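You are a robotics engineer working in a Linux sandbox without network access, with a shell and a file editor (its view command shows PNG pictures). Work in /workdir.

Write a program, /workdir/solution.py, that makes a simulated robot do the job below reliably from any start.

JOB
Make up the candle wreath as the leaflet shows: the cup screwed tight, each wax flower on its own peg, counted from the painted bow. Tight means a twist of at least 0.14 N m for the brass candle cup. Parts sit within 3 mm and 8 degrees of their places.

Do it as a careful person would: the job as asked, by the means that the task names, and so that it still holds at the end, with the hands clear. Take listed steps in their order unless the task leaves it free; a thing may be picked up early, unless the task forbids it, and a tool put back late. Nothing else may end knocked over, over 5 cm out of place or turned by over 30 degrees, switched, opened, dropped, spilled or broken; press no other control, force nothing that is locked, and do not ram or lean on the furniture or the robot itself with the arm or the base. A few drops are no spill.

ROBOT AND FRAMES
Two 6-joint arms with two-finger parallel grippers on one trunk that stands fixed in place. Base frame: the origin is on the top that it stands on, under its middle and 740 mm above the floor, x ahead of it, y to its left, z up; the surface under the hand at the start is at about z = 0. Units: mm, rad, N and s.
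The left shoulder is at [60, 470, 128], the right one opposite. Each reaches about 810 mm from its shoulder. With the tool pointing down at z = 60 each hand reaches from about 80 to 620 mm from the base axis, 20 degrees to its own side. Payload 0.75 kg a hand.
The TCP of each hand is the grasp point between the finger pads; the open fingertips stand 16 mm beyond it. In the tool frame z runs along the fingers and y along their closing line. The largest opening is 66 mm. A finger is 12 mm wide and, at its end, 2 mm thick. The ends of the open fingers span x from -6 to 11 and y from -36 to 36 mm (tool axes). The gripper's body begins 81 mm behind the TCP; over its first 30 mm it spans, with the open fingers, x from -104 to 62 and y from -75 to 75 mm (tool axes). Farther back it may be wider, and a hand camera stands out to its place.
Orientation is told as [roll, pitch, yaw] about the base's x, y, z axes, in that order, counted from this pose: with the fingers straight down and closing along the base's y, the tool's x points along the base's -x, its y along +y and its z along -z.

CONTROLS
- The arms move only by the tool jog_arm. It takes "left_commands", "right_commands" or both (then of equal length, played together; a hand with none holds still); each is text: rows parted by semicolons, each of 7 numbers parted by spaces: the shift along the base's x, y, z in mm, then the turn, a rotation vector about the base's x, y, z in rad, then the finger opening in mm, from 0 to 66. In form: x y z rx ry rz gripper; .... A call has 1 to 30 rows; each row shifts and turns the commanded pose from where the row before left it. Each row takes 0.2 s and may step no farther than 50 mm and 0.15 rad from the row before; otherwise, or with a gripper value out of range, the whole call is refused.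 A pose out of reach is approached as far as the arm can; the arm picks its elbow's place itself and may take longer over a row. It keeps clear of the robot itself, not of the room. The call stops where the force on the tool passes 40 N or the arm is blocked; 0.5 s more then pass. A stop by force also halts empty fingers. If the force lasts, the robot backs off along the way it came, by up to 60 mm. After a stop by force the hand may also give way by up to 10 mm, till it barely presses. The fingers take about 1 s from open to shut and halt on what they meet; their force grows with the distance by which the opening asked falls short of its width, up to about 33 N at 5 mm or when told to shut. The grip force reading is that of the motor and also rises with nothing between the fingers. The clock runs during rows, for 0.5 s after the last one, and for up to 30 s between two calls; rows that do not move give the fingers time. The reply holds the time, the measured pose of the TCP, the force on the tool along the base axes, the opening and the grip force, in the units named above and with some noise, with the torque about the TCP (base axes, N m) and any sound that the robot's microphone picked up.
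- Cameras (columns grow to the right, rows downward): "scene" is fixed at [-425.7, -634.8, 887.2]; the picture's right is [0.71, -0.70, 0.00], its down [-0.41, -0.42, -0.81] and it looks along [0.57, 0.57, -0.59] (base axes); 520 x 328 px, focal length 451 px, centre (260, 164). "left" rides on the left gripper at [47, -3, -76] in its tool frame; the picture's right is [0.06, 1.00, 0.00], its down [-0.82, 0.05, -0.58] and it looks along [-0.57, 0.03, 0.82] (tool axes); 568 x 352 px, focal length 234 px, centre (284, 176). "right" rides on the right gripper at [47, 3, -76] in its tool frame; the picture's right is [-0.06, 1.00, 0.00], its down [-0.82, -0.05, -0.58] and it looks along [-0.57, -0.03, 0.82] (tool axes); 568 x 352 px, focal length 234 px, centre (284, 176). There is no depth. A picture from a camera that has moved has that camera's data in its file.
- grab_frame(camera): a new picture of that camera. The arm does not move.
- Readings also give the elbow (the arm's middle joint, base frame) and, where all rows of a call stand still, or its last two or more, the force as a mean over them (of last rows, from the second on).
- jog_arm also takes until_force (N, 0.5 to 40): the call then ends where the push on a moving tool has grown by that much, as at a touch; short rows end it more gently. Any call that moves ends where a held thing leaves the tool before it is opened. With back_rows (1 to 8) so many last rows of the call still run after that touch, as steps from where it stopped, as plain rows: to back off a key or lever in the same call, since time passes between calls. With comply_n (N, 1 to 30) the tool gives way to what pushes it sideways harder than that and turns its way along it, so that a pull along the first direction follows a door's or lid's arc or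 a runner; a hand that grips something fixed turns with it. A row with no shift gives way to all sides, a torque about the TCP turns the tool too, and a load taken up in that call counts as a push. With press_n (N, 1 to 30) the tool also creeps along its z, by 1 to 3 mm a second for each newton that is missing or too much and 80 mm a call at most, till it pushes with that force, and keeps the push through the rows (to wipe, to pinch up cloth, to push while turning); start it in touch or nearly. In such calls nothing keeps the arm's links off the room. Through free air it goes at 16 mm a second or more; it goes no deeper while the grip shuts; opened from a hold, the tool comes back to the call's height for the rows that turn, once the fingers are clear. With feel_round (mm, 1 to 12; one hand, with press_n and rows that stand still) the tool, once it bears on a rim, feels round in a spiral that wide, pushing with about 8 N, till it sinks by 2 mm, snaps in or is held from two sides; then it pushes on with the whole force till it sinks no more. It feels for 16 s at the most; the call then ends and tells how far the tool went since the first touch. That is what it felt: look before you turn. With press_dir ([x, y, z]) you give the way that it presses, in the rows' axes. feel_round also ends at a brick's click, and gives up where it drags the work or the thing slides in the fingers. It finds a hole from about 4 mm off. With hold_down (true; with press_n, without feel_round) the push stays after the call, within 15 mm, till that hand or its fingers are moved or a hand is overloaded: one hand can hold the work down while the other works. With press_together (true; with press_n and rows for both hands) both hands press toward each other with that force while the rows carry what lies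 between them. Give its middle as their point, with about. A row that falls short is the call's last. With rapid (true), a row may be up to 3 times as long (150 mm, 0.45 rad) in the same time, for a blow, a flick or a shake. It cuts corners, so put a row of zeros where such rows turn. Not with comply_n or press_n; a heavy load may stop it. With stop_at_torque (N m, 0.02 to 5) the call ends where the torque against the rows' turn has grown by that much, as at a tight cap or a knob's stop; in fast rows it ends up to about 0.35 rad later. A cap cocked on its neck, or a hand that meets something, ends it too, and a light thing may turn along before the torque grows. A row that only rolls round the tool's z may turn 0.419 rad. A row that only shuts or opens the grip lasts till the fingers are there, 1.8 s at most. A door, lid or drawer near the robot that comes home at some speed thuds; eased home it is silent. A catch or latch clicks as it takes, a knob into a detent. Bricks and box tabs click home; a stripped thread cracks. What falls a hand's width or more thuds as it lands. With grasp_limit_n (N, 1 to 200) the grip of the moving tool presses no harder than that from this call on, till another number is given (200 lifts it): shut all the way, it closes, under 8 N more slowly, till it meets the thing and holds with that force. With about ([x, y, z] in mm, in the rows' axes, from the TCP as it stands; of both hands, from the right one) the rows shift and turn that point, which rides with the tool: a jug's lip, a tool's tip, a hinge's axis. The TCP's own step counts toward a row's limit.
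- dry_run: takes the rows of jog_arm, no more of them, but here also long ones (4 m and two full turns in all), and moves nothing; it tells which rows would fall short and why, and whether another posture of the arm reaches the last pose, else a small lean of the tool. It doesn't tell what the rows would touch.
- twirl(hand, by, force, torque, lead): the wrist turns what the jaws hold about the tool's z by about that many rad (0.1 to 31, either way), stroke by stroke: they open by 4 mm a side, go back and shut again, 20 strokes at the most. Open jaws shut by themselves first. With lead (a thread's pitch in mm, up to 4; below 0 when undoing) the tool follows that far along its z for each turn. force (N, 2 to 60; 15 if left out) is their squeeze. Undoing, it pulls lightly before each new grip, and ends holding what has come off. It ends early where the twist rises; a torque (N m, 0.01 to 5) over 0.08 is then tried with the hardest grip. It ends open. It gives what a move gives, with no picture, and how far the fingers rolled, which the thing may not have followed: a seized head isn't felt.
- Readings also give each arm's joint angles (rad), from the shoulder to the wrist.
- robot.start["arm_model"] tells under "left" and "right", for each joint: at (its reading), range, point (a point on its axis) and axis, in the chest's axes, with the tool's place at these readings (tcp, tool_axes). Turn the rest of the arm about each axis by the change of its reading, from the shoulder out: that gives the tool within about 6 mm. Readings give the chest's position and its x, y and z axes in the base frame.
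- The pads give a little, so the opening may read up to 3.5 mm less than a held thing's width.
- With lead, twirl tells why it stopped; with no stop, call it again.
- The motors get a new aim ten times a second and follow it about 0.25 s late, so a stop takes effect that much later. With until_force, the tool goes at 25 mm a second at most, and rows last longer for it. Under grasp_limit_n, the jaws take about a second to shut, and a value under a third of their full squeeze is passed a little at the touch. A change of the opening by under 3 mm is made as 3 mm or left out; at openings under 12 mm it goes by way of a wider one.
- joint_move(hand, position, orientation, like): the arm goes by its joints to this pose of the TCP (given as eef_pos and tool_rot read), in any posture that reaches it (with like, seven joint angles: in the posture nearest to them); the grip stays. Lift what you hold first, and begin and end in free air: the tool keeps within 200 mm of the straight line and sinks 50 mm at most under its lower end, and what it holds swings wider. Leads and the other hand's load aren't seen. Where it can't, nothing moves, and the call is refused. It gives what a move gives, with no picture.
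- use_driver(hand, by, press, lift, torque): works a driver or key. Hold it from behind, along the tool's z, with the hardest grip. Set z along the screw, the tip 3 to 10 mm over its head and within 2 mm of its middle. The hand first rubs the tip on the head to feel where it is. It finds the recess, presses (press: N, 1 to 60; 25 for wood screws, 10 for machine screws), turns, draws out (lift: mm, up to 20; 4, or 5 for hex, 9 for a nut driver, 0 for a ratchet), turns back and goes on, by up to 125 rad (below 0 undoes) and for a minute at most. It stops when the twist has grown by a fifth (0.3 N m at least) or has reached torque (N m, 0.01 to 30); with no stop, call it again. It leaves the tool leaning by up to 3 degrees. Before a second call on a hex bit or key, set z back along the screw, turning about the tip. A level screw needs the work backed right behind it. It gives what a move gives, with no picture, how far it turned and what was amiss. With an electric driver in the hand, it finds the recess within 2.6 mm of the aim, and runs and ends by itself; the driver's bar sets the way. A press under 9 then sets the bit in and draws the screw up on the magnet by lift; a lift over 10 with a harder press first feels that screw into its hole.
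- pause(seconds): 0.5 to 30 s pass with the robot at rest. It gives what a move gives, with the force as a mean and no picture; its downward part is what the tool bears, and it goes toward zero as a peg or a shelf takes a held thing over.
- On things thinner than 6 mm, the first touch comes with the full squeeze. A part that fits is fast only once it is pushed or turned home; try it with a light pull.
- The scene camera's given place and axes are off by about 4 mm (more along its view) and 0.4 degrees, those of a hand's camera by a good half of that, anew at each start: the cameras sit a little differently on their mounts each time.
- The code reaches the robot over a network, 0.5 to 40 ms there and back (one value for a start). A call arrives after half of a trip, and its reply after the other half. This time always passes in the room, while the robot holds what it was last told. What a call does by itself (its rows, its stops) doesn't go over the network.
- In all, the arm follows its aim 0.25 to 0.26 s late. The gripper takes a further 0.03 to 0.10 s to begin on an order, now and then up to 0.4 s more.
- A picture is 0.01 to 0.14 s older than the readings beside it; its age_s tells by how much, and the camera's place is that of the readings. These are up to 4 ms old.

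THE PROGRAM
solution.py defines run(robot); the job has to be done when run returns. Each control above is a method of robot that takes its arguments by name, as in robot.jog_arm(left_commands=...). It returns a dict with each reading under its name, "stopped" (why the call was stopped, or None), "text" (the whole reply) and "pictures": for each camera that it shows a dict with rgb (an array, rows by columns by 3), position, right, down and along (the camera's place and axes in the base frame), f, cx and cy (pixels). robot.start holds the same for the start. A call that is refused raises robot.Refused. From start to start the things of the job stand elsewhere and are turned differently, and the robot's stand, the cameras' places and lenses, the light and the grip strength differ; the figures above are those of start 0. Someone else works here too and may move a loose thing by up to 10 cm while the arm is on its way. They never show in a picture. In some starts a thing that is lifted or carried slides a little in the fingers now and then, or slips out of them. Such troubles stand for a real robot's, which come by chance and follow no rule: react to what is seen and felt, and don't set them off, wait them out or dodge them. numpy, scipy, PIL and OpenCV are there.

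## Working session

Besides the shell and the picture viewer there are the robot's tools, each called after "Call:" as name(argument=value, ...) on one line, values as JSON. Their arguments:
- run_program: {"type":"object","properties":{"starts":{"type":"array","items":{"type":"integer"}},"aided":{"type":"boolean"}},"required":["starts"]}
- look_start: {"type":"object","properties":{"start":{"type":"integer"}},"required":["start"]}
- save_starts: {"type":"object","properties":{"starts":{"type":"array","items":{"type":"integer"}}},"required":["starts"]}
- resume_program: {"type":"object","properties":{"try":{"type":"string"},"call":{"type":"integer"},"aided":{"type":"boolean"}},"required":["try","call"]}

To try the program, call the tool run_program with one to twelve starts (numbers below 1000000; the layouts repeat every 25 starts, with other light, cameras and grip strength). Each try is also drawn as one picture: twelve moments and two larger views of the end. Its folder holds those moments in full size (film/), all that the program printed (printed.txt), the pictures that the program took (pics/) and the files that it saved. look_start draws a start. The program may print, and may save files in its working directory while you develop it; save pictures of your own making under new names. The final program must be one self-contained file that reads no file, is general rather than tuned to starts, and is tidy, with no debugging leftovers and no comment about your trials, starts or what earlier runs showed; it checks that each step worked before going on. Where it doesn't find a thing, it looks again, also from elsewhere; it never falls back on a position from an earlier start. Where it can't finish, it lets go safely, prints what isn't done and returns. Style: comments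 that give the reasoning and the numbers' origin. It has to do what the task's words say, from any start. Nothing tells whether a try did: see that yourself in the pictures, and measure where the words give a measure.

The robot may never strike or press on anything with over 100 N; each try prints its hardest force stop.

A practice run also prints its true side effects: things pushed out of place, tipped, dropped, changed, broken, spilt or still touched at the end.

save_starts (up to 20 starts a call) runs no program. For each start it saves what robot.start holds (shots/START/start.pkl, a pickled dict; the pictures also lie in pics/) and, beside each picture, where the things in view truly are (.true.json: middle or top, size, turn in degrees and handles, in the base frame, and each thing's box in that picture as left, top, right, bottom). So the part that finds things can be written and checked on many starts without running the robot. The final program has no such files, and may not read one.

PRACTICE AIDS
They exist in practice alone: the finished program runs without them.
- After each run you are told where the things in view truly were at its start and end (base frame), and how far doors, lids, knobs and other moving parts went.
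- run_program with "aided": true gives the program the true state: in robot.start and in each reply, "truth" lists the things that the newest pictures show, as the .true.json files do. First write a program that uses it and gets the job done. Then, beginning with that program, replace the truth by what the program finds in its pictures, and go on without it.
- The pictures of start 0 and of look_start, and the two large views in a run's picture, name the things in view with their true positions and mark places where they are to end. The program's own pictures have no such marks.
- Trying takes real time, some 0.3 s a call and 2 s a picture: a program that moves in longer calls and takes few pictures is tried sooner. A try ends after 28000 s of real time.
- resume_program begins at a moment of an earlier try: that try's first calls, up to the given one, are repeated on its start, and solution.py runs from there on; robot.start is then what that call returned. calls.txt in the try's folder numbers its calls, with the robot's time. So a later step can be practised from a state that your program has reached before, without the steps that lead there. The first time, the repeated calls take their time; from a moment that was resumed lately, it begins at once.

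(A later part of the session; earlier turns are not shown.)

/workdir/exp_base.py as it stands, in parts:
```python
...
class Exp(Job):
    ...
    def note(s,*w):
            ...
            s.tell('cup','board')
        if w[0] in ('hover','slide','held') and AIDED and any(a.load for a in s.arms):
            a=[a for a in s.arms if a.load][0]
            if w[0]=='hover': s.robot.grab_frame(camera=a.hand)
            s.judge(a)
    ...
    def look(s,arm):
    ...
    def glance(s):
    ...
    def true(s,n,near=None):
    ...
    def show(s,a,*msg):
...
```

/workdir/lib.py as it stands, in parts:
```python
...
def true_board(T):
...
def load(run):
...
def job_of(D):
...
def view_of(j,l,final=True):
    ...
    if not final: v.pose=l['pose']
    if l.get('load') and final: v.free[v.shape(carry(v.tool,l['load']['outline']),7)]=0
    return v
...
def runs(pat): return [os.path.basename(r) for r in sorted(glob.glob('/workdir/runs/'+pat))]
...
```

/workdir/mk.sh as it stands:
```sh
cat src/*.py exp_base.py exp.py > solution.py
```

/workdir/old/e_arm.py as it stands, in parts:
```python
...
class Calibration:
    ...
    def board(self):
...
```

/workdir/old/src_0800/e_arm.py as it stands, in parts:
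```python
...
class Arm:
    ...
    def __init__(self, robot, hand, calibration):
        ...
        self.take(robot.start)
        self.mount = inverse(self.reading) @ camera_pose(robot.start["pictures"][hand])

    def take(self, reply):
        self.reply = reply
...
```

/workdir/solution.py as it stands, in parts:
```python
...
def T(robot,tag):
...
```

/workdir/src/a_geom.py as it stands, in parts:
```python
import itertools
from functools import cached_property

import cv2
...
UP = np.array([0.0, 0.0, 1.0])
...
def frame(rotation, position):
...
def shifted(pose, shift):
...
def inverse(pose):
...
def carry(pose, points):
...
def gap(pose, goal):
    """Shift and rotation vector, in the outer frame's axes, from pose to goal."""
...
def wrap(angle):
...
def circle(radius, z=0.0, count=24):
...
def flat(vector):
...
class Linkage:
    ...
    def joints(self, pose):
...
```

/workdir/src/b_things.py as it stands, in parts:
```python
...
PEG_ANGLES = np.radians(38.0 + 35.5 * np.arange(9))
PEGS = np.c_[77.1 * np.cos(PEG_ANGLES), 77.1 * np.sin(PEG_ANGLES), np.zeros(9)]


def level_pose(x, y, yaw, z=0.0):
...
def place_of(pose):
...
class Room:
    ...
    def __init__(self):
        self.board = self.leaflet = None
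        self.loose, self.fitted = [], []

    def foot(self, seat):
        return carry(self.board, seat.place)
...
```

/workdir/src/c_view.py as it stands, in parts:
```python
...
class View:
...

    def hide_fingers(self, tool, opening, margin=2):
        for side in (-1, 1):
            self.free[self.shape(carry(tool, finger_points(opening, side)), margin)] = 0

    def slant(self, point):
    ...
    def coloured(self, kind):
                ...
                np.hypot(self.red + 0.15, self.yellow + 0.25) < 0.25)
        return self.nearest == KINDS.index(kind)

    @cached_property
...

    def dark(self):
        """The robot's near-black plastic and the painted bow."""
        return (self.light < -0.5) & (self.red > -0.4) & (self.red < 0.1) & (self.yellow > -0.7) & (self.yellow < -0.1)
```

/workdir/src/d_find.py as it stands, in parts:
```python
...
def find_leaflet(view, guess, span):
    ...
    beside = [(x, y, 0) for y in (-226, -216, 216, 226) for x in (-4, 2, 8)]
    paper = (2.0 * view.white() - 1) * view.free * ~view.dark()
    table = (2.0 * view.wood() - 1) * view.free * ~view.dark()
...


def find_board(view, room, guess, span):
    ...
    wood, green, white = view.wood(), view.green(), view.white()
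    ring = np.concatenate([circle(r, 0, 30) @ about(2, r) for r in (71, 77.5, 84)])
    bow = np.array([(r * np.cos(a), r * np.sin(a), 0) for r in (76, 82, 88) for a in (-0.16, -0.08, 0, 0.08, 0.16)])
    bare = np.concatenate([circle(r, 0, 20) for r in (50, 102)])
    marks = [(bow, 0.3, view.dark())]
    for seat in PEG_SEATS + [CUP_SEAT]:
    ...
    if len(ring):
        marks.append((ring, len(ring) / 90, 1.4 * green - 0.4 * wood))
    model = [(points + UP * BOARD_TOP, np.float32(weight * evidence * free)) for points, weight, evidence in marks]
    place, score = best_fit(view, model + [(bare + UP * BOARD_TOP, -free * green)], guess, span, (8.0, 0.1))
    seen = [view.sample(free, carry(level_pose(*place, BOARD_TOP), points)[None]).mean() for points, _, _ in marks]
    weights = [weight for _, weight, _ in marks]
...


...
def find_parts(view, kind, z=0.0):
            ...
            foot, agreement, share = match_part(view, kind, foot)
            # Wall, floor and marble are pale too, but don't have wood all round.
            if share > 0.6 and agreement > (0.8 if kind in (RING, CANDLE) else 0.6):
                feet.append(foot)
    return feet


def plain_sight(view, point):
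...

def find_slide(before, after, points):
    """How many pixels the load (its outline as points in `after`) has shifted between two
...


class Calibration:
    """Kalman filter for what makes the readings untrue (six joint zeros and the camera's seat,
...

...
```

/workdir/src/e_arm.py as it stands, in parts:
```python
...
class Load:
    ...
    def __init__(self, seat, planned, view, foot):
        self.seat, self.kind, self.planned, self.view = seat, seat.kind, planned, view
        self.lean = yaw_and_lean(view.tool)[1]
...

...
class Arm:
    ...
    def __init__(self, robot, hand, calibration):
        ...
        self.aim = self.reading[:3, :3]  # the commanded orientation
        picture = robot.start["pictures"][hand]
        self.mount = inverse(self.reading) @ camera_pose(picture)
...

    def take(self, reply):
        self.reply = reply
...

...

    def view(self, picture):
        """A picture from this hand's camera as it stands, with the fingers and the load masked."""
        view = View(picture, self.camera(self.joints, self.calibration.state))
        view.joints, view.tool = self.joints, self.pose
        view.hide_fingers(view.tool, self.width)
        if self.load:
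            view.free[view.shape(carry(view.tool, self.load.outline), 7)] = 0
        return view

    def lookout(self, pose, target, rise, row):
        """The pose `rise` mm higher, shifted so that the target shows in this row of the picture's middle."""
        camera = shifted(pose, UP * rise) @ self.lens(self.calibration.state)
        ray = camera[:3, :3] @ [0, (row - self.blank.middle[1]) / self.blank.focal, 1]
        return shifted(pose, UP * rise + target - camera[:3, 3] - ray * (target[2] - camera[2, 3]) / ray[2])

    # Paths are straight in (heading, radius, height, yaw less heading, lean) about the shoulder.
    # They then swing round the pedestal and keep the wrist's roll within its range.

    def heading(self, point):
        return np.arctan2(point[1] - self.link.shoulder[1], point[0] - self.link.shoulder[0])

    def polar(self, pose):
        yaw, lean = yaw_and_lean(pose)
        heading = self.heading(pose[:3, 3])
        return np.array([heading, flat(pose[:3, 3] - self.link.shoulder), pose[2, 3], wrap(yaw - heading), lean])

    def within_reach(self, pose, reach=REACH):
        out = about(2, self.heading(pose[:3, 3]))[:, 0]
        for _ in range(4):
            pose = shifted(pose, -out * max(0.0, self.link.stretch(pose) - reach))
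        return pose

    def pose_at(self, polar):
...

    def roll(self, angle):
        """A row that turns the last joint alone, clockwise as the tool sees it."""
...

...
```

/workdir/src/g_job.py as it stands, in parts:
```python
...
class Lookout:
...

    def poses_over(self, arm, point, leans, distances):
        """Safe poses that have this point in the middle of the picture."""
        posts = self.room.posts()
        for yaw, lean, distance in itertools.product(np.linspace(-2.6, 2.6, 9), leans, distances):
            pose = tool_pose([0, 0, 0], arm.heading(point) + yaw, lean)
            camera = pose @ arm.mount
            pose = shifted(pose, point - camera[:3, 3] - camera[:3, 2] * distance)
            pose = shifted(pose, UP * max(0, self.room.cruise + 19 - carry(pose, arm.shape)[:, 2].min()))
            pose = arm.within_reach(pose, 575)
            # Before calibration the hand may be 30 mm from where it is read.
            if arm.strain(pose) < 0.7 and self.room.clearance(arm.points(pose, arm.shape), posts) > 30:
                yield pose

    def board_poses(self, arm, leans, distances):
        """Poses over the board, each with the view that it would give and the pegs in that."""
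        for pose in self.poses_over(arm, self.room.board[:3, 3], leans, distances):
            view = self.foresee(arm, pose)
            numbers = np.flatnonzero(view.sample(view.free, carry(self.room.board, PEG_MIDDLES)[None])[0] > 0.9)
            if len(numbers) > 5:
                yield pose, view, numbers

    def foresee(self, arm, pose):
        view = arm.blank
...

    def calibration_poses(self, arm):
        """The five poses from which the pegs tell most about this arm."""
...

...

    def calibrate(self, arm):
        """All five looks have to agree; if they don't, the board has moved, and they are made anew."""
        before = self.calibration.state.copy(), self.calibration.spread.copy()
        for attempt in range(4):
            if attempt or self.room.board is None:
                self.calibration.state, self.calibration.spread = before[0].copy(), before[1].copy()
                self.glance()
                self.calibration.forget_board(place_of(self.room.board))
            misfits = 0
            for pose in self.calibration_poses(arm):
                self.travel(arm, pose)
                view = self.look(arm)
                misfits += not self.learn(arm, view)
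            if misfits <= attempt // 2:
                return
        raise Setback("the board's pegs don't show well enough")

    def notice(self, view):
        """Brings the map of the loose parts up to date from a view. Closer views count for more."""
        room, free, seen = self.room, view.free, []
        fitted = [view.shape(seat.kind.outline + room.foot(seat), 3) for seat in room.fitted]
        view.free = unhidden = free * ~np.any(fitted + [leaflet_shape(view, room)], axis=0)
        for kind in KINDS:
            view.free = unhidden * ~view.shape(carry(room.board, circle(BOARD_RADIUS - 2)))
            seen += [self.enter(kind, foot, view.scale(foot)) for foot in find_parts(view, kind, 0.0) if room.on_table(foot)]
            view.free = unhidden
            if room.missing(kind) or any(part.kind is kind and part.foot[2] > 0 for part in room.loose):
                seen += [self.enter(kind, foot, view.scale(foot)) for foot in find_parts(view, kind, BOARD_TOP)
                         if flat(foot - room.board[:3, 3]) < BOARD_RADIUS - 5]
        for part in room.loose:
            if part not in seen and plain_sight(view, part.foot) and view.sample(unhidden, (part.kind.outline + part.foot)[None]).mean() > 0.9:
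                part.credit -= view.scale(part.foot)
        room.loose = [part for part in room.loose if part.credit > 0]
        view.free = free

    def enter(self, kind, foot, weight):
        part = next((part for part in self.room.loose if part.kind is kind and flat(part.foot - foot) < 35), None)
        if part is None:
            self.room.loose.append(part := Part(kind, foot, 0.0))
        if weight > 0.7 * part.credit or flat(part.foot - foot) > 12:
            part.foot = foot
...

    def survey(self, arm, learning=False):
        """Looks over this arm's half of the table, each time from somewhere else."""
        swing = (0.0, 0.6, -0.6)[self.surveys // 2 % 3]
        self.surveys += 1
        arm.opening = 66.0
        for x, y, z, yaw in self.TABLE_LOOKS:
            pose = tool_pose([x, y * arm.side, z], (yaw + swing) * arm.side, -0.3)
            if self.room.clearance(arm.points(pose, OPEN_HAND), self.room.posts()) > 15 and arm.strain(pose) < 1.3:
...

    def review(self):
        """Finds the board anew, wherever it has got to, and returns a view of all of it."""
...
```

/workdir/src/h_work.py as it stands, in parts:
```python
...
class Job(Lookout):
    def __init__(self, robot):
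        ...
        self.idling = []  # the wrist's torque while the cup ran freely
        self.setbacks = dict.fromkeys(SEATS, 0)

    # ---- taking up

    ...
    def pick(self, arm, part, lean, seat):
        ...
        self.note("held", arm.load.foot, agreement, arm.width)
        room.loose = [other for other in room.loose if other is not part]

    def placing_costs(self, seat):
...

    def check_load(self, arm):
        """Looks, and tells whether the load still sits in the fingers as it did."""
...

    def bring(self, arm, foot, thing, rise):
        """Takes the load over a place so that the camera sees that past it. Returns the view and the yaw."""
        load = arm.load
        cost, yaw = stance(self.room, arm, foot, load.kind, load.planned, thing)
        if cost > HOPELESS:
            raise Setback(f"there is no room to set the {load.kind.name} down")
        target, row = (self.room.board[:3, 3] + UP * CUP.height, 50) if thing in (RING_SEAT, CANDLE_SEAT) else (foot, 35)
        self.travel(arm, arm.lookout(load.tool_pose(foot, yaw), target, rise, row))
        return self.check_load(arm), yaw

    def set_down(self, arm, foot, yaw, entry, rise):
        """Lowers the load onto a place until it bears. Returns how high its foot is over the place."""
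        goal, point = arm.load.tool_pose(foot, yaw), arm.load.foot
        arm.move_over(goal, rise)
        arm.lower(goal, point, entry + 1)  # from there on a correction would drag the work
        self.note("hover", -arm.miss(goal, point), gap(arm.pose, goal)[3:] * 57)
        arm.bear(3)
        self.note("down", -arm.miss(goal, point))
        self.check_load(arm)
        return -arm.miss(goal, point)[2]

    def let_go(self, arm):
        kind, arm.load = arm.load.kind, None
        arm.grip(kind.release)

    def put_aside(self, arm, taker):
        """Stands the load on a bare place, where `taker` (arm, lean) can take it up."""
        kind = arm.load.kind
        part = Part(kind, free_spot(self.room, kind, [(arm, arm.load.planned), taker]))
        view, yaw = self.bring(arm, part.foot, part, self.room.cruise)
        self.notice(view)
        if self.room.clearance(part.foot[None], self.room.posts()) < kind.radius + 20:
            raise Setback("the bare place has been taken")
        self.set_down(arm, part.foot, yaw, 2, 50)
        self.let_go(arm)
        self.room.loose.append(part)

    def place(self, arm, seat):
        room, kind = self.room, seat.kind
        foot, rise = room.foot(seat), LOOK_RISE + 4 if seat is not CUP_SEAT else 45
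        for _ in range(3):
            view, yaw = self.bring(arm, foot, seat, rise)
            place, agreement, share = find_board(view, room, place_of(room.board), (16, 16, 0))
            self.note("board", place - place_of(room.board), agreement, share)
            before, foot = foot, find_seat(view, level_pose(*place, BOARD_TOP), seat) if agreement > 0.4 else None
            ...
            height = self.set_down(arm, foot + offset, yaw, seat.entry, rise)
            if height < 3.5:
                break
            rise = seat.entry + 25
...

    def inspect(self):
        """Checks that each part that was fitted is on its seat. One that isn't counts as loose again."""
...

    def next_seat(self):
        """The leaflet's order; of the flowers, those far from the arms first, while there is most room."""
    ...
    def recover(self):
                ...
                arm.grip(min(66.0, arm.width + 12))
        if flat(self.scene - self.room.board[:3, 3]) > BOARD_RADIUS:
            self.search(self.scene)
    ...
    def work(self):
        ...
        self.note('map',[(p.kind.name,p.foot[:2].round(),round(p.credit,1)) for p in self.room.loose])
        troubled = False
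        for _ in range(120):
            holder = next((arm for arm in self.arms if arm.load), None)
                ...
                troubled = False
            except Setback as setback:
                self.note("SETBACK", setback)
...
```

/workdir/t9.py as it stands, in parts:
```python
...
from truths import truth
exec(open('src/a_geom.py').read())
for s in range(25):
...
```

```bash
cd /workdir && cp -r src old/src_024 && python3 - <<'E'
import re
def sub(f,a,b,n=1):
    s=open(f).read(); assert s.count(a)>=1,(f,a); open(f,'w').write(s.replace(a,b) if n==0 else s.replace(a,b,n))
f='src/c_view.py'
sub(f,'''        return self.nearest == KINDS.index(kind)
''','''        if kind is CUP:  # brass mirrors the lamp
            return (self.nearest == KINDS.index(kind)) | (self.light > 0.1) & ~self.wood()
        return self.nearest == KINDS.index(kind)
''')
sub(f,'''    def dark(self):
        """The robot's near-black plastic and the painted bow."""
        return (self.light < -0.5) & (self.red > -0.4) & (self.red < 0.1) & (self.yellow > -0.7) & (self.yellow < -0.1)''',
'''    def grey(self, lightest):
        """The robot's near-black plastic, and the painted bow, whose sheen can make it nearly as light as wood."""
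        return (self.light < lightest) & (self.red > -0.4) & (self.red < 0.1) & (self.yellow > -0.7) & (self.yellow < -0.1)''')
f='src/d_find.py'
sub(f,'~view.dark()','~view.grey(-0.5)',0)
sub(f,'circle(r, 0, 30) @','circle(r, 0, 48) @')
sub(f,'marks = [(bow, 0.3, view.dark())]','marks = [(bow, 0.4, view.grey(-0.25))]')
sub(f,'len(ring) / 90','len(ring) / 144')
sub(f,'''    place, score = best_fit(view, model + [(bare + UP * BOARD_TOP, -free * green)], guess, span, (8.0, 0.1))
''','''    model.append((bare + UP * BOARD_TOP, -free * green))
    place, score = best_fit(view, model, guess, span, (8.0, 0.1))
    if span[2] >= np.pi:  # the pegs fit nearly as well one pitch on, so the yaw is searched again in small steps
        place, score = best_fit(view, model, place, (4, 4, np.pi), (2.0, 0.025))
''')
sub(f,'''            # Wall, floor and marble are pale too, but don't have wood all round.
            if share > 0.6 and agreement > (0.8 if kind in (RING, CANDLE) else 0.6):
                feet.append(foot)
''','''            # Wall, floor and marble are pale too, but don't have wood all round.
            # The candle's top may shine like the cup, but lacks its rims.
            if share > 0.6 and agreement > (0.8 if kind in (RING, CANDLE) else 0.6) and (
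                    kind is not CUP or fit_rims(view, kind, foot, 6.0)[1] > 1.0):
                feet.append(foot)
''')
E
cat > t35.py <<'E'
from lib import *
import json
def test(v,room,tb,guess,span,name):
    t=time.time(); pl,ag,sh=find_board(v,room,guess,span); t=time.time()-t
    alt=max(find_board(v,room,pl+[0,0,k*0.628],(4,4,0.2))[1] for k in (1,-1,2,-2,5))
    e=np.degrees(wrap(pl[2]-tb[2])); d=flat(pl-tb)
    if abs(e)>8 or d>30 or ag-alt<0.15 or ag<0.55: print('   ',name,f'yaw err {e:.0f} d {d:.0f} ag {ag:.2f} alt {alt:.2f} sh {sh:.2f}')
    return ag,ag-alt,t
for run in runs('02[2-4]*')+['020_start1']:
    D=load(run); j=job_of(D); R=[]
    for i,l in enumerate(D['log']):
        if not('review' in l['tag'] or l['hand']=='scene' or 1<=i<=5): continue
        tb=true_board(l['truth'] or [])
        if tb is None: continue
        if run=='024_start8' and i>40: continue
        room=Room(); room.leaflet=l['leaflet']; room.fitted=[SEATS[k] for k in l['fitted']]
        v=view_of(j,l)
        R.append(test(v,room,tb,(300,100,0) if l['hand']=='scene' else tb+[33,-21,1.0],(300,400,np.pi) if l['hand']=='scene' else (120,120,np.pi),f'{run} {i} {l["hand"]}'))
    print(run,len(R),np.min(R,0),np.max(R,0))
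E
python3 t35.py
```

```text
    022_start1 1 left yaw err -2 d 15 ag 0.68 alt 0.64 sh 0.89
    022_start1 2 left yaw err -1 d 15 ag 0.83 alt 0.78 sh 0.85
    022_start1 5 left yaw err 1 d 12 ag 0.85 alt 0.86 sh 0.73
022_start1 23 [ 0.68 -0.01  1.03] [ 0.93  0.5  12.98]
    023_start2 1 left yaw err -1 d 16 ag 0.66 alt 0.56 sh 0.87
    023_start2 2 left yaw err -2 d 4 ag 0.80 alt 0.73 sh 0.84
    023_start2 4 left yaw err -35 d 6 ag 0.80 alt 0.84 sh 0.74
    023_start2 5 left yaw err 0 d 5 ag 0.83 alt 0.84 sh 0.90
    023_start2 99 left yaw err -1 d 5 ag 0.80 alt 0.72 sh 0.85
    023_start2 100 left yaw err -1 d 4 ag 0.80 alt 0.72 sh 0.84
    023_start2 101 left yaw err -1 d 4 ag 0.79 alt 0.71 sh 0.85
    023_start2 102 left yaw err -1 d 4 ag 0.81 alt 0.70 sh 0.85
    023_start2 103 left yaw err -1 d 5 ag 0.80 alt 0.72 sh 0.85
023_start2 15 [ 0.66 -0.04  1.33] [ 0.84  0.2  15.5 ]
    023_start3 1 left yaw err -1 d 5 ag 0.81 alt 0.73 sh 0.91
    023_start3 2 left yaw err -0 d 9 ag 0.84 alt 0.79 sh 0.82
    023_start3 3 left yaw err -35 d 2 ag 0.63 alt 0.77 sh 0.87
    023_start3 4 left yaw err -34 d 2 ag 0.84 alt 0.83 sh 0.61
    023_start3 5 left yaw err 2 d 4 ag 0.82 alt 0.68 sh 0.87
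    023_start3 113 left yaw err -35 d 5 ag 0.63 alt 0.75 sh 0.76
    023_start3 114 left yaw err -34 d 4 ag 0.67 alt 0.75 sh 0.71
    023_start3 115 left yaw err -34 d 4 ag 0.65 alt 0.75 sh 0.75
    023_start3 116 left yaw err -35 d 5 ag 0.65 alt 0.72 sh 0.76
    023_start3 117 left yaw err -35 d 5 ag 0.64 alt 0.75 sh 0.76
023_start3 15 [ 0.63 -0.14  1.23] [ 0.84  0.19 16.  ]
    023_start5 1 left yaw err 0 d 21 ag 0.54 alt 0.55 sh 0.85
    023_start5 2 left yaw err 1 d 16 ag 0.86 alt 0.79 sh 0.81
    023_start5 3 left yaw err 0 d 11 ag 0.81 alt 0.80 sh 0.77
    023_start5 4 left yaw err 2 d 16 ag 0.84 alt 0.86 sh 0.66
    023_start5 5 left yaw err 1 d 13 ag 0.84 alt 0.80 sh 0.88
023_start5 9 [ 0.54 -0.02  1.31] [ 0.86  0.21 11.79]
    023_start6 1 left yaw err -148 d 16 ag 0.50 alt 0.67 sh 0.64
    023_start6 2 left yaw err -1 d 5 ag 0.89 alt 0.86 sh 0.83
    023_start6 3 left yaw err 0 d 9 ag 0.85 alt 0.74 sh 0.71
    023_start6 4 left yaw err 35 d 8 ag 0.87 alt 0.89 sh 0.70
    023_start6 5 left yaw err -0 d 7 ag 0.91 alt 0.77 sh 0.67
    023_start6 32 right yaw err -1 d 5 ag 0.79 alt 0.73 sh 0.91
    023_start6 33 right yaw err -1 d 5 ag 0.79 alt 0.71 sh 0.93
    023_start6 54 right yaw err 72 d 5 ag 0.59 alt 0.74 sh 0.84
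    023_start6 55 right yaw err 0 d 5 ag 0.73 alt 0.75 sh 0.69
    023_start6 56 right yaw err -0 d 4 ag 0.75 alt 0.75 sh 0.69
    023_start6 57 right yaw err -0 d 5 ag 0.75 alt 0.75 sh 0.69
    023_start6 58 right yaw err 0 d 5 ag 0.74 alt 0.74 sh 0.71
023_start6 15 [ 0.5  -0.17  1.07] [0.91 0.19 7.45]
    024_start10 1 left yaw err -1 d 9 ag 0.78 alt 0.66 sh 0.91
    024_start10 2 left yaw err -1 d 10 ag 0.88 alt 0.84 sh 0.78
    024_start10 3 left yaw err 180 d 9 ag 0.77 alt 0.80 sh 0.70
    024_start10 4 left yaw err 1 d 9 ag 0.87 alt 0.87 sh 0.65
    024_start10 5 left yaw err 1 d 10 ag 0.84 alt 0.82 sh 0.89
024_start10 6 [ 0.74 -0.03  1.28] [0.88 0.19 7.27]
    024_start4 1 left yaw err -2 d 12 ag 0.62 alt 0.51 sh 0.76
    024_start4 2 left yaw err -3 d 5 ag 0.88 alt 0.80 sh 0.80
    024_start4 3 left yaw err -2 d 13 ag 0.81 alt 0.81 sh 0.85
    024_start4 4 left yaw err -1 d 11 ag 0.84 alt 0.91 sh 0.69
    024_start4 5 left yaw err -0 d 9 ag 0.86 alt 0.82 sh 0.87
024_start4 20 [ 0.62 -0.07  1.07] [0.92 0.49 9.26]
    024_start8 1 left yaw err -2 d 5 ag 0.78 alt 0.70 sh 0.89
    024_start8 2 left yaw err -3 d 1 ag 0.86 alt 0.76 sh 0.83
    024_start8 3 left yaw err -1 d 5 ag 0.77 alt 0.74 sh 0.91
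    024_start8 5 left yaw err -0 d 4 ag 0.85 alt 0.79 sh 0.81
024_start8 8 [0.76 0.03 1.05] [0.86 0.19 9.52]
    024_start9 2 left yaw err 2 d 12 ag 0.80 alt 0.75 sh 0.74
    024_start9 4 left yaw err -179 d 8 ag 0.78 alt 0.85 sh 0.73
024_start9 6 [ 0.7  -0.07  1.03] [0.83 0.22 8.3 ]
    020_start1 1 left yaw err -2 d 14 ag 0.70 alt 0.68 sh 0.90
    020_start1 2 left yaw err -1 d 15 ag 0.86 alt 0.75 sh 0.84
    020_start1 3 left yaw err -1 d 8 ag 0.81 alt 0.69 sh 0.94
    020_start1 5 left yaw err 1 d 11 ag 0.83 alt 0.86 sh 0.74
020_start1 9 [ 0.7  -0.02  1.07] [0.87 0.39 7.62]
```

```bash
cd /workdir && cat > t36.py <<'E'
from lib import *
from collections import defaultdict
R=defaultdict(list)
for run in runs('02[2-4]*'):
    D=load(run); j=job_of(D)
    for i,l in enumerate(D['log']):
        if not l.get('load'): continue
        L=l['load']; kind=[k for k in KINDS if k.name==L['kind']][0]
        v=view_of(j,l,False); f=carry(v.tool,L['foot'])
        p,s=measure_part(v,kind,f)
        R[kind.name].append((flat(p-f),s))
        if flat(p-f)>2 or s<0.5: print(run,i,kind.name,(p-f)@v.tool[:3,:3],round(s,2),l['tag'])
for k,r in R.items(): print(k,len(r),np.percentile(r,[0,50,95,100],axis=0).T.ravel())
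E
python3 t36.py | tail -40; grep -h " board \[.*\] [0-9.]* [0-9.]*$" runs/02[2-4]*/log.txt | awk '{print $(NF-1)}' | sort -n | head -12 | tr '\n' ' '
```

```text
023_start3 94 candle [ 0.4  -7.06 -0.03] 0.75 xhover down
023_start3 95 candle [ 0.16 -6.95 -0.03] 0.77 xdown hover
023_start3 96 candle [ 0.2  -6.42  0.03] 0.76 xhover down
023_start3 97 candle [ 0.23 -6.46  0.03] 0.75 xdown hover
023_start3 98 candle [ 0.22 -6.5   0.  ] 0.75 xhover down
023_start3 99 candle [ 0.24 -6.68  0.  ] 0.77 xdown hover
023_start3 100 candle [ 0.09 -7.67 -0.12] 0.77 xhover down
023_start3 101 candle [ 0.2  -7.43 -0.11] 0.76 xdown hover
023_start3 102 candle [-1.05 -6.67  0.02] 0.77 xhover down
023_start3 103 candle [-0.78 -6.65  0.02] 0.78 xdown hover
023_start3 104 candle [-0.47 -6.96 -0.03] 0.76 xhover down
023_start3 105 candle [-0.25 -6.98 -0.04] 0.77 xdown hover
023_start3 106 candle [-1.57 -6.47  0.04] 0.76 xhover down
023_start3 107 candle [-1.6  -6.6   0.04] 0.77 xdown hover
023_start3 108 candle [ 0.01 -6.92 -0.05] 0.77 xhover down
023_start3 109 candle [ 0.37 -6.98 -0.07] 0.77 xdown SETBACK
023_start3 110 candle [-2.72 -6.49  0.02] 0.66  hover
023_start3 111 candle [ 0.8  -6.58 -0.04] 0.76 xhover down
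023_start3 112 candle [ 0.79 -6.46 -0.04] 0.75 xdown
023_start5 22 cup [-3.19  0.21  0.04] 1.12 xheld
023_start5 23 cup [-3.46  0.08  0.03] 1.07  hover
023_start5 24 cup [-3.71  0.13  0.1 ] 1.03 xhover down
023_start5 25 cup [-3.25  0.64  0.11] 0.97 xdown PLAN
023_start5 30 cup [-2.18 -0.21  0.03] 1.37 xheld
023_start5 31 cup [-2.26  0.17  0.04] 1.31  board seat hover
023_start5 32 cup [-2.02  0.57  0.04] 1.33 xhover down
023_start5 33 cup [-2.2   0.32  0.04] 1.31 xdown stroke
023_start5 67 candle [-10.46  -0.5    3.49] 0.39 xheld
023_start5 68 candle [-10.14  -1.48   3.39] 0.45  board seat hover
023_start5 69 candle [-6.68 -1.72  2.08] 0.44 xhover down
023_start5 70 candle [-6.28 -3.94  1.94] 0.36 xdown
024_start4 94 succulent [ 5.96 -2.03 -1.98] 0.71  slide
cup 31 [0.06 0.96 3.39 3.71 0.97 1.23 1.39 1.4 ]
rose 26 [0.   0.53 1.14 1.41 0.82 0.94 0.95 0.96]
succulent 22 [0.   0.67 2.36 6.6  0.53 0.82 0.93 0.94]
peony 22 [0.   0.48 1.45 1.53 0.84 0.9  0.95 0.96]
daisy 9 [0.   0.64 1.45 1.63 0.89 0.9  0.92 0.93]
blossom 9 [0.   0.73 2.28 2.29 0.85 0.89 0.9  0.9 ]
drip ring 24 [0.   0.25 1.32 1.4  0.82 1.23 1.47 1.53]
candle 143 [ 0.18  6.57  8.7  11.04  0.36  0.76  0.93  1.11]
0.45 0.51 0.54 0.57 0.63 0.70 0.71 0.71 0.72 0.72 0.73 0.74 
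```

```bash
cd /workdir && cat > ed.py <<'E'
def sub(f,a,b,n=1):
    f='/workdir/'+f; s=open(f).read(); assert s.count(a)>=1,(f,a); open(f,'w').write(s.replace(a,b) if n==0 else s.replace(a,b,n))
def cut(f,a,b,new=''):
    """replaces from the start of a up to the start of b"""
    f='/workdir/'+f; s=open(f).read(); i=s.index(a); k=s.index(b,i+1) if b else len(s); open(f,'w').write(s[:i]+new+s[k:])
E
python3 - <<'E'
from ed import *
sub('src/a_geom.py','import itertools\n','import itertools\nfrom contextlib import suppress\n')
f='src/b_things.py'
sub(f,'''PEGS = np.c_[77.1 * np.cos(PEG_ANGLES), 77.1 * np.sin(PEG_ANGLES), np.zeros(9)]
''','''PEGS = np.c_[77.1 * np.cos(PEG_ANGLES), 77.1 * np.sin(PEG_ANGLES), np.zeros(9)]
BOW = np.array([(r * np.cos(a), r * np.sin(a), 0) for r in (76, 82, 88) for a in (-0.16, -0.08, 0, 0.08, 0.16)])
''')
f='src/c_view.py'
sub(f,'''    def hide_fingers(self, tool, opening, margin=2):
        for side in (-1, 1):
            self.free[self.shape(carry(tool, finger_points(opening, side)), margin)] = 0
''','''    def hide(self, points, margin):
        self.free[self.shape(points, margin)] = 0

    def share(self, points):
        """The share of these points that is in plain view."""
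        return self.sample(self.free, points[None]).mean()
''')
sub(f,'''    def grey(self, lightest):
        """The robot's near-black plastic, and the painted bow, whose sheen can make it nearly as light as wood."""''','''    def bow(self):
        return self.grey(-0.25)  # its sheen can make the dark paint nearly as light as wood

    def grey(self, lightest):''')
f='src/d_find.py'
cut(f,'    bow = np.array([(r','    bare =')
sub(f,'marks = [(bow, 0.4, view.grey(-0.25))]','marks = [(BOW, 0.4, view.bow())]')
cut(f,'def find_slide','class Calibration')
f='src/e_arm.py'
sub(f,'self.seat, self.kind, self.planned, self.view = seat, seat.kind, planned, view','self.seat, self.kind, self.planned = seat, seat.kind, planned')
cut(f,'        picture = robot.start["pictures"][hand]','    def take(','''        self.mount = inverse(self.reading) @ camera_pose(robot.start["pictures"][hand])

''')
cut(f,'    def view(self, picture):','    # Paths are straight','''    def view(self, picture):
        """A picture from this hand's camera as it stands."""
        view = View(picture, self.camera(self.joints, self.calibration.state))
        view.joints, view.tool = self.joints, self.pose
        return self.masked(view, self.width, 2)

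    def blank(self):
        """A view in the tool's frame, to foresee what a pose will show."""
        view = View(self.robot.start["pictures"][self.hand], self.mount)
        view.tool = np.eye(4)
        return self.masked(view, self.width if self.load else 66, 8)

    def masked(self, view, width, margin):
        for side in (-1, 1):
            view.hide(carry(view.tool, finger_points(width, side)), margin)
        view.between = view.free.copy()  # with the load still in it
        if self.load:
            view.hide(carry(view.tool, self.load.outline), margin + 5)
        return view

    def sight(self, row):
        """The ray through this row of the picture's middle, in the camera's frame."""
        picture = self.robot.start["pictures"][self.hand]
        return np.array([0, (row - picture["cy"]) / picture["f"], 1])

    def lookout(self, pose, target, rise, row):
        """The pose `rise` mm higher, shifted so that the target shows in this row of the picture."""
        camera = shifted(pose, UP * rise) @ self.lens(self.calibration.state)
        ray = camera[:3, :3] @ self.sight(row)
        return shifted(pose, UP * rise + target - camera[:3, 3] - ray * (target[2] - camera[2, 3]) / ray[2])

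''')
sub(f,'''    def roll(self, angle):''','''    def feel(self):
        """Feels round for a bore. Finding it ends the call with a stop."""
        with suppress(Setback):
            self.press(8, 5, feel_round=4)

    def roll(self, angle):''')
f='src/g_job.py'
cut(f,'    def poses_over(','    def calibration_poses','''    def poses_over(self, arm, point, leans, distances):
        """Safe poses that have this point in the middle of the picture, or in the strip over a load."""
        posts, ray = self.room.posts(), arm.sight(55) * 1.3 if arm.load else UP
        for yaw, lean, distance in itertools.product(np.linspace(-2.6, 2.6, 9), leans, distances):
            pose = tool_pose([0, 0, 0], arm.heading(point) + yaw, lean + 0.3 * bool(arm.load))
            pose = shifted(pose, point - carry(pose @ arm.mount, ray * distance))
            pose = shifted(pose, UP * max(0, self.room.cruise + 19 - carry(pose, arm.shape)[:, 2].min()))
            pose = arm.within_reach(pose, 575)
            # Before calibration the hand may be 30 mm from where it is read.
            if arm.strain(pose) < 0.7 and self.room.clearance(arm.points(pose, arm.shape), posts) > 30:
                yield pose

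    def board_poses(self, arm, leans, distances):
        """Poses over the board, each with the view that it would give and the pegs in that."""
        view = arm.blank()
        for pose in self.poses_over(arm, self.room.board[:3, 3], leans, distances):
            view.pose, view.joints = pose @ arm.mount, arm.link.joints(pose) - arm.zeros
            numbers = np.flatnonzero(view.sample(view.free, carry(self.room.board, PEG_MIDDLES)[None])[0] > 0.9)
            if len(numbers) > (3 if arm.load else 5):
                yield pose, view, numbers

''')
cut(f,'    def calibrate(self, arm):','    def notice(','''    def calibrate(self, arm):
        """All five looks have to agree; if they don't, the board has moved, and they are made anew."""
        before = self.calibration.state.copy(), self.calibration.spread.copy()
        for attempt in range(4):
            with suppress(Setback):
                if attempt or self.room.board is None:
                    self.calibration.state, self.calibration.spread = before[0].copy(), before[1].copy()
                    self.glance()
                    self.calibration.forget_board(place_of(self.room.board))
                views, misfits = [], 0
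                for pose in self.calibration_poses(arm):
                    self.travel(arm, pose)
                    views.append(self.look(arm))
                    misfits += not self.learn(arm, views[-1])
                if len(views) - misfits >= 5 - attempt // 2:
                    for view in views:
                        view.pose = arm.camera(view.joints, self.calibration.state)
                        self.notice(view)
                    return self.survey(arm, learning=True)
        raise Setback("the board's pegs don't show well enough")

''')
cut(f,'    def notice(','    def enter(','''    def notice(self, view):
        """Brings the map of the loose parts up to date from a view. Closer views count for more."""
        room, free, seen = self.room, view.free, []
        fitted = [view.shape(seat.kind.outline + room.foot(seat), 3) for seat in room.fitted]
        unhidden = free * ~np.any(fitted + [leaflet_shape(view, room)], axis=0)
        table, unclaimed = ~view.shape(carry(room.board, circle(BOARD_RADIUS - 2))), unhidden.copy()
        for kind in KINDS:
            view.free = unclaimed * table
            feet = [foot for foot in find_parts(view, kind, 0.0) if room.on_table(foot)]
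            view.free = unclaimed
            if room.missing(kind) and room.handled or any(part.kind is kind and part.foot[2] > 0 for part in room.loose):
                feet += [foot for foot in find_parts(view, kind, BOARD_TOP) if flat(foot - room.board[:3, 3]) < BOARD_RADIUS - 5]
            for foot in feet:
                seen.append(self.enter(kind, foot, view.scale(foot)))
                view.hide(kind.outline + foot, 0)
        view.free = unhidden
        for part in room.loose:
            if part not in seen and plain_sight(view, part.foot) and view.share(part.kind.outline + part.foot) > 0.9:
                part.credit -= view.scale(part.foot)
        room.loose = [part for part in room.loose if part.credit > 0]
        view.free = free

''')
sub('src/b_things.py','''        self.loose, self.fitted = [], []
''','''        self.loose, self.fitted = [], []
        self.handled = False  # until a part has been lifted, none can have fallen on the board
''')
sub(f,'''        swing = (0.0, 0.6, -0.6)[self.surveys // 2 % 3]
''','''        swing = (0.0, 0.6, -0.6)[self.surveys // 2 % 3]
''')
sub(f,'pose = tool_pose([x, y * arm.side, z], (yaw + swing) * arm.side, -0.3)','pose = tool_pose([x + 90 * abs(swing), (y + 90 * swing) * arm.side, z], (yaw + swing) * arm.side, -0.3)')
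cut(f,'    def review(self):',None,'''    def review(self, swing=0.0):
        """Finds the board anew, wherever it has got to, and returns a view of it. Only the bow
        tells one peg from the next, so a view without the bow doesn't count."""
        room = self.room
        for attempt in range(8):
            middle = room.board[:3, 3]
            arm = self.looker(middle)
            yaw = arm.polar(arm.pose)[3] + swing + min(attempt, 1)
            options = [(len(numbers) + 4 * view.share(carry(room.board, BOW)) - view.slant(middle)
                        - (0.3 + attempt + swing) * abs(wrap(arm.polar(pose)[3] - yaw)), pose)
                       for pose, view, numbers in self.board_poses(arm, (-0.45, -0.3, 0), (290,))]
            if options:
                self.travel(arm, max(options, key=lambda option: option[0])[1])
                view = self.look(arm)
                place, agreement, share = find_board(view, room, place_of(room.board), (120, 120, np.pi))
                bow = view.sample(view.bow() * view.free, carry(level_pose(*place, BOARD_TOP), BOW)[None]).mean()
                self.note("review", place * [1, 1, 57.3], agreement, share, bow)
                if agreement > 0.5 and share > 0.35:
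                    room.board = level_pose(*place[:2], place[2] if bow > 0.45 else place_of(room.board)[2], BOARD_TOP)
                    if bow > 0.45 and share > (0.5 if arm.load else 0.9 - 0.05 * attempt):
                        self.notice(view)
                        return view
                    continue
            self.glance()
        raise Setback("the board isn't to be found")
''')
f='src/h_work.py'
sub(f,'''        self.setbacks = dict.fromkeys(SEATS, 0)
''','''        self.setbacks = dict.fromkeys(SEATS, 0)
        self.scene = None  # where the last step was made
''')
sub(f,'''        room.loose = [other for other in room.loose if other is not part]
''','''        room.loose, room.handled = [other for other in room.loose if other is not part], True
''')
cut(f,'    def check_load(','    def let_go(','''    def bring(self, arm, foot, thing, rise):
        """Takes the load over a place so that the camera sees that past it. Returns the view and the yaw."""
        load = arm.load
        cost, yaw = stance(self.room, arm, foot, load.kind, load.planned, thing)
        if cost > HOPELESS:
            raise Setback(f"there is no room to set the {load.kind.name} down")
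        target, row = (self.room.board[:3, 3] + UP * CUP.height, 50) if thing in (RING_SEAT, CANDLE_SEAT) else (foot, 35)
        self.travel(arm, arm.lookout(load.tool_pose(foot, yaw), target, rise, row))
        return self.look(arm), yaw

    def check_load(self, arm, view):
        """One picture can't tell which way a load has slid, so it is then put aside and taken up anew.
        The garland behind it can fake a slide, so that is believed three times at most."""
        load, free = arm.load, view.free
        foot, view.free = carry(view.tool, load.foot), view.between
        seen, agreement = measure_part(view, load.kind, foot)
        view.free = free
        self.note("slide", (seen - foot) @ view.tool[:3, :3], agreement, arm.width)
        if (flat(seen - foot) > 3.5 or agreement < 0.35) and self.setbacks[load.seat] < 3:
            load.trusted = False
            raise Setback(f"the {load.kind.name} has slid in the fingers")

    def set_down(self, arm, foot, yaw, entry, rise):
        """Lowers the load onto a place until it bears. Returns how high its foot is over the place."""
        goal, point = arm.load.tool_pose(foot, yaw), arm.load.foot
        arm.move_over(goal, rise)
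        arm.lower(goal, point, entry + 1)  # from there on a correction would drag the work
        self.note("hover", -arm.miss(goal, point), gap(arm.pose, goal)[3:] * 57)
        arm.bear(3)
        self.note("down", -arm.miss(goal, point))
        height = -arm.miss(goal, point)[2]
        if entry == CANDLE_SEAT.entry and 7 < height < 17:  # through the ring, but on the cup's rim
            arm.feel()
        if entry == PEG_HEIGHT and height > 2.5:  # a flower that is a little aslant sticks on its peg
            arm.bear(7)
        self.note("firm", -arm.miss(goal, point))
        if not arm.holds(arm.load.kind):
            raise Setback(f"the {arm.load.kind.name} has slipped out")
        return -arm.miss(goal, point)[2]

''')
sub(f,'''            view, yaw = self.bring(arm, foot, seat, rise)
''','''            view, yaw = self.bring(arm, foot, seat, rise)
            self.check_load(arm, view)
''')
sub(f,'''            if height < 3.5:
''','''            if height < -8:
                raise Setback("the board isn't where it was")
            if height < 3.5:
''')
cut(f,'    def inspect(','    def next_seat','''    def sits(self, view, seat):
        """False if the view shows that this part isn't on its seat. From this far, 6.5 mm can be told."""
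        room, foot = self.room, self.room.foot(seat)
        if {CUP_SEAT: RING_SEAT, RING_SEAT: CANDLE_SEAT}.get(seat) in room.fitted or view.share(seat.kind.outline + foot) < 0.8:
            return True
        seen, agreement = measure_part(view, seat.kind, foot)
        self.note("inspect", seat.name, seen - foot, agreement)
        return agreement > 0.45 and flat(seen - foot) < 6.5

    def inspect(self):
        """Checks the fitted parts. One that two views miss on its seat counts as loose again."""
        room = self.room
        doubted = room.fitted
        for swing in (0.0, 1.5):
            view = self.review(swing)
            doubted = [seat for seat in doubted if not self.sits(view, seat)]
            if not doubted:
                return
        room.fitted = [seat for seat in room.fitted if seat not in doubted]
        self.tight &= CUP_SEAT in room.fitted
        self.notice(view)
        raise Setback("not on its seat: " + ", ".join(seat.name for seat in doubted))

''')
cut(f,'        if flat(self.scene - self.room.board','        troubled = False\n','''        if self.scene is not None and flat(self.scene - self.room.board[:3, 3]) > BOARD_RADIUS:
            self.search(self.scene)
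        self.scene = None
        self.inspect()

    def work(self):
        for arm in self.arms:
            self.calibrate(arm)
        self.note('map',[(p.kind.name,p.foot[:2].round(),round(p.credit,1)) for p in self.room.loose])
''')
sub(f,'except Setback as setback:','except (Setback, self.robot.Refused) as setback:')
s=open('src/h_work.py').read()+'''
    def finish(self):
        """Stands down whatever is still held, takes the hands away and tells what isn't done."""
        for arm in self.arms:
            for _ in range(3):
                with suppress(Setback, self.robot.Refused):
                    if arm.load and arm.holds(arm.load.kind):
                        self.put_aside(arm, (arm, arm.load.planned))
                    if arm.opening == 0:
                        arm.load = None
                        arm.grip(min(66.0, arm.width + 12))
                    self.park(arm)
        undone = [seat.name for seat in SEATS if seat not in self.room.fitted] + ["the cup's tightening"] * (not self.tight)
        print("Not done: " + "; ".join(undone) if undone else "The wreath is made up.")


def run(robot):
    job = Job(robot)
    try:
        job.work()
    except (Setback, robot.Refused) as trouble:
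        print(trouble)
    job.finish()
'''
open('src/h_work.py','w').write(s)
sub('lib.py',"v.free[v.shape(carry(v.tool,l['load']['outline']),7)]=0","v.hide(carry(v.tool,l['load']['outline']),7)")
sub('exp_base.py',"if w[0] in ('hover','slide','held')","if w[0] in ('hover','slide','held','firm')")
sub('exp_base.py',"if w[0]=='hover': s.robot","if w[0] in('hover','firm'): s.robot")
E
cat > exp.py <<'E'
def verdict(x):
    a=x.looker(x.room.board[:3,3]); x.review(); T=x.robot.truth; b=true_board(T); out=[]
    for seat in SEATS:
        f=carry(level_pose(*b,20),seat.place); t=x.true(seat.kind.name,f)
        if t is None: out.append((99,99,99,seat.name)); continue
        z={CUP_SEAT:20,RING_SEAT:46,CANDLE_SEAT:34.5}.get(seat,20)
        out.append((flat(np.array(t['centre'])-f),abs(t['foot_top_z'][0]-z),t['tilt'],seat.name))
    m=np.max([o[:3] for o in out],0); s=f"VERDICT off {m[0]:.1f} z {m[1]:.1f} tilt {m[2]:.0f} "+str([o for o in out if o[0]>2.5 or o[1]>1.5 or o[2]>4])
    print(s); LOG.write(s+'\n')
def experiment(x):
    x.work()
    if AIDED: verdict(x)
    x.finish()
E
sh mk.sh && python3 -c "import solution" && python3 -m pyflakes solution.py 2>/dev/null | head
```

```text
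(no output)
```

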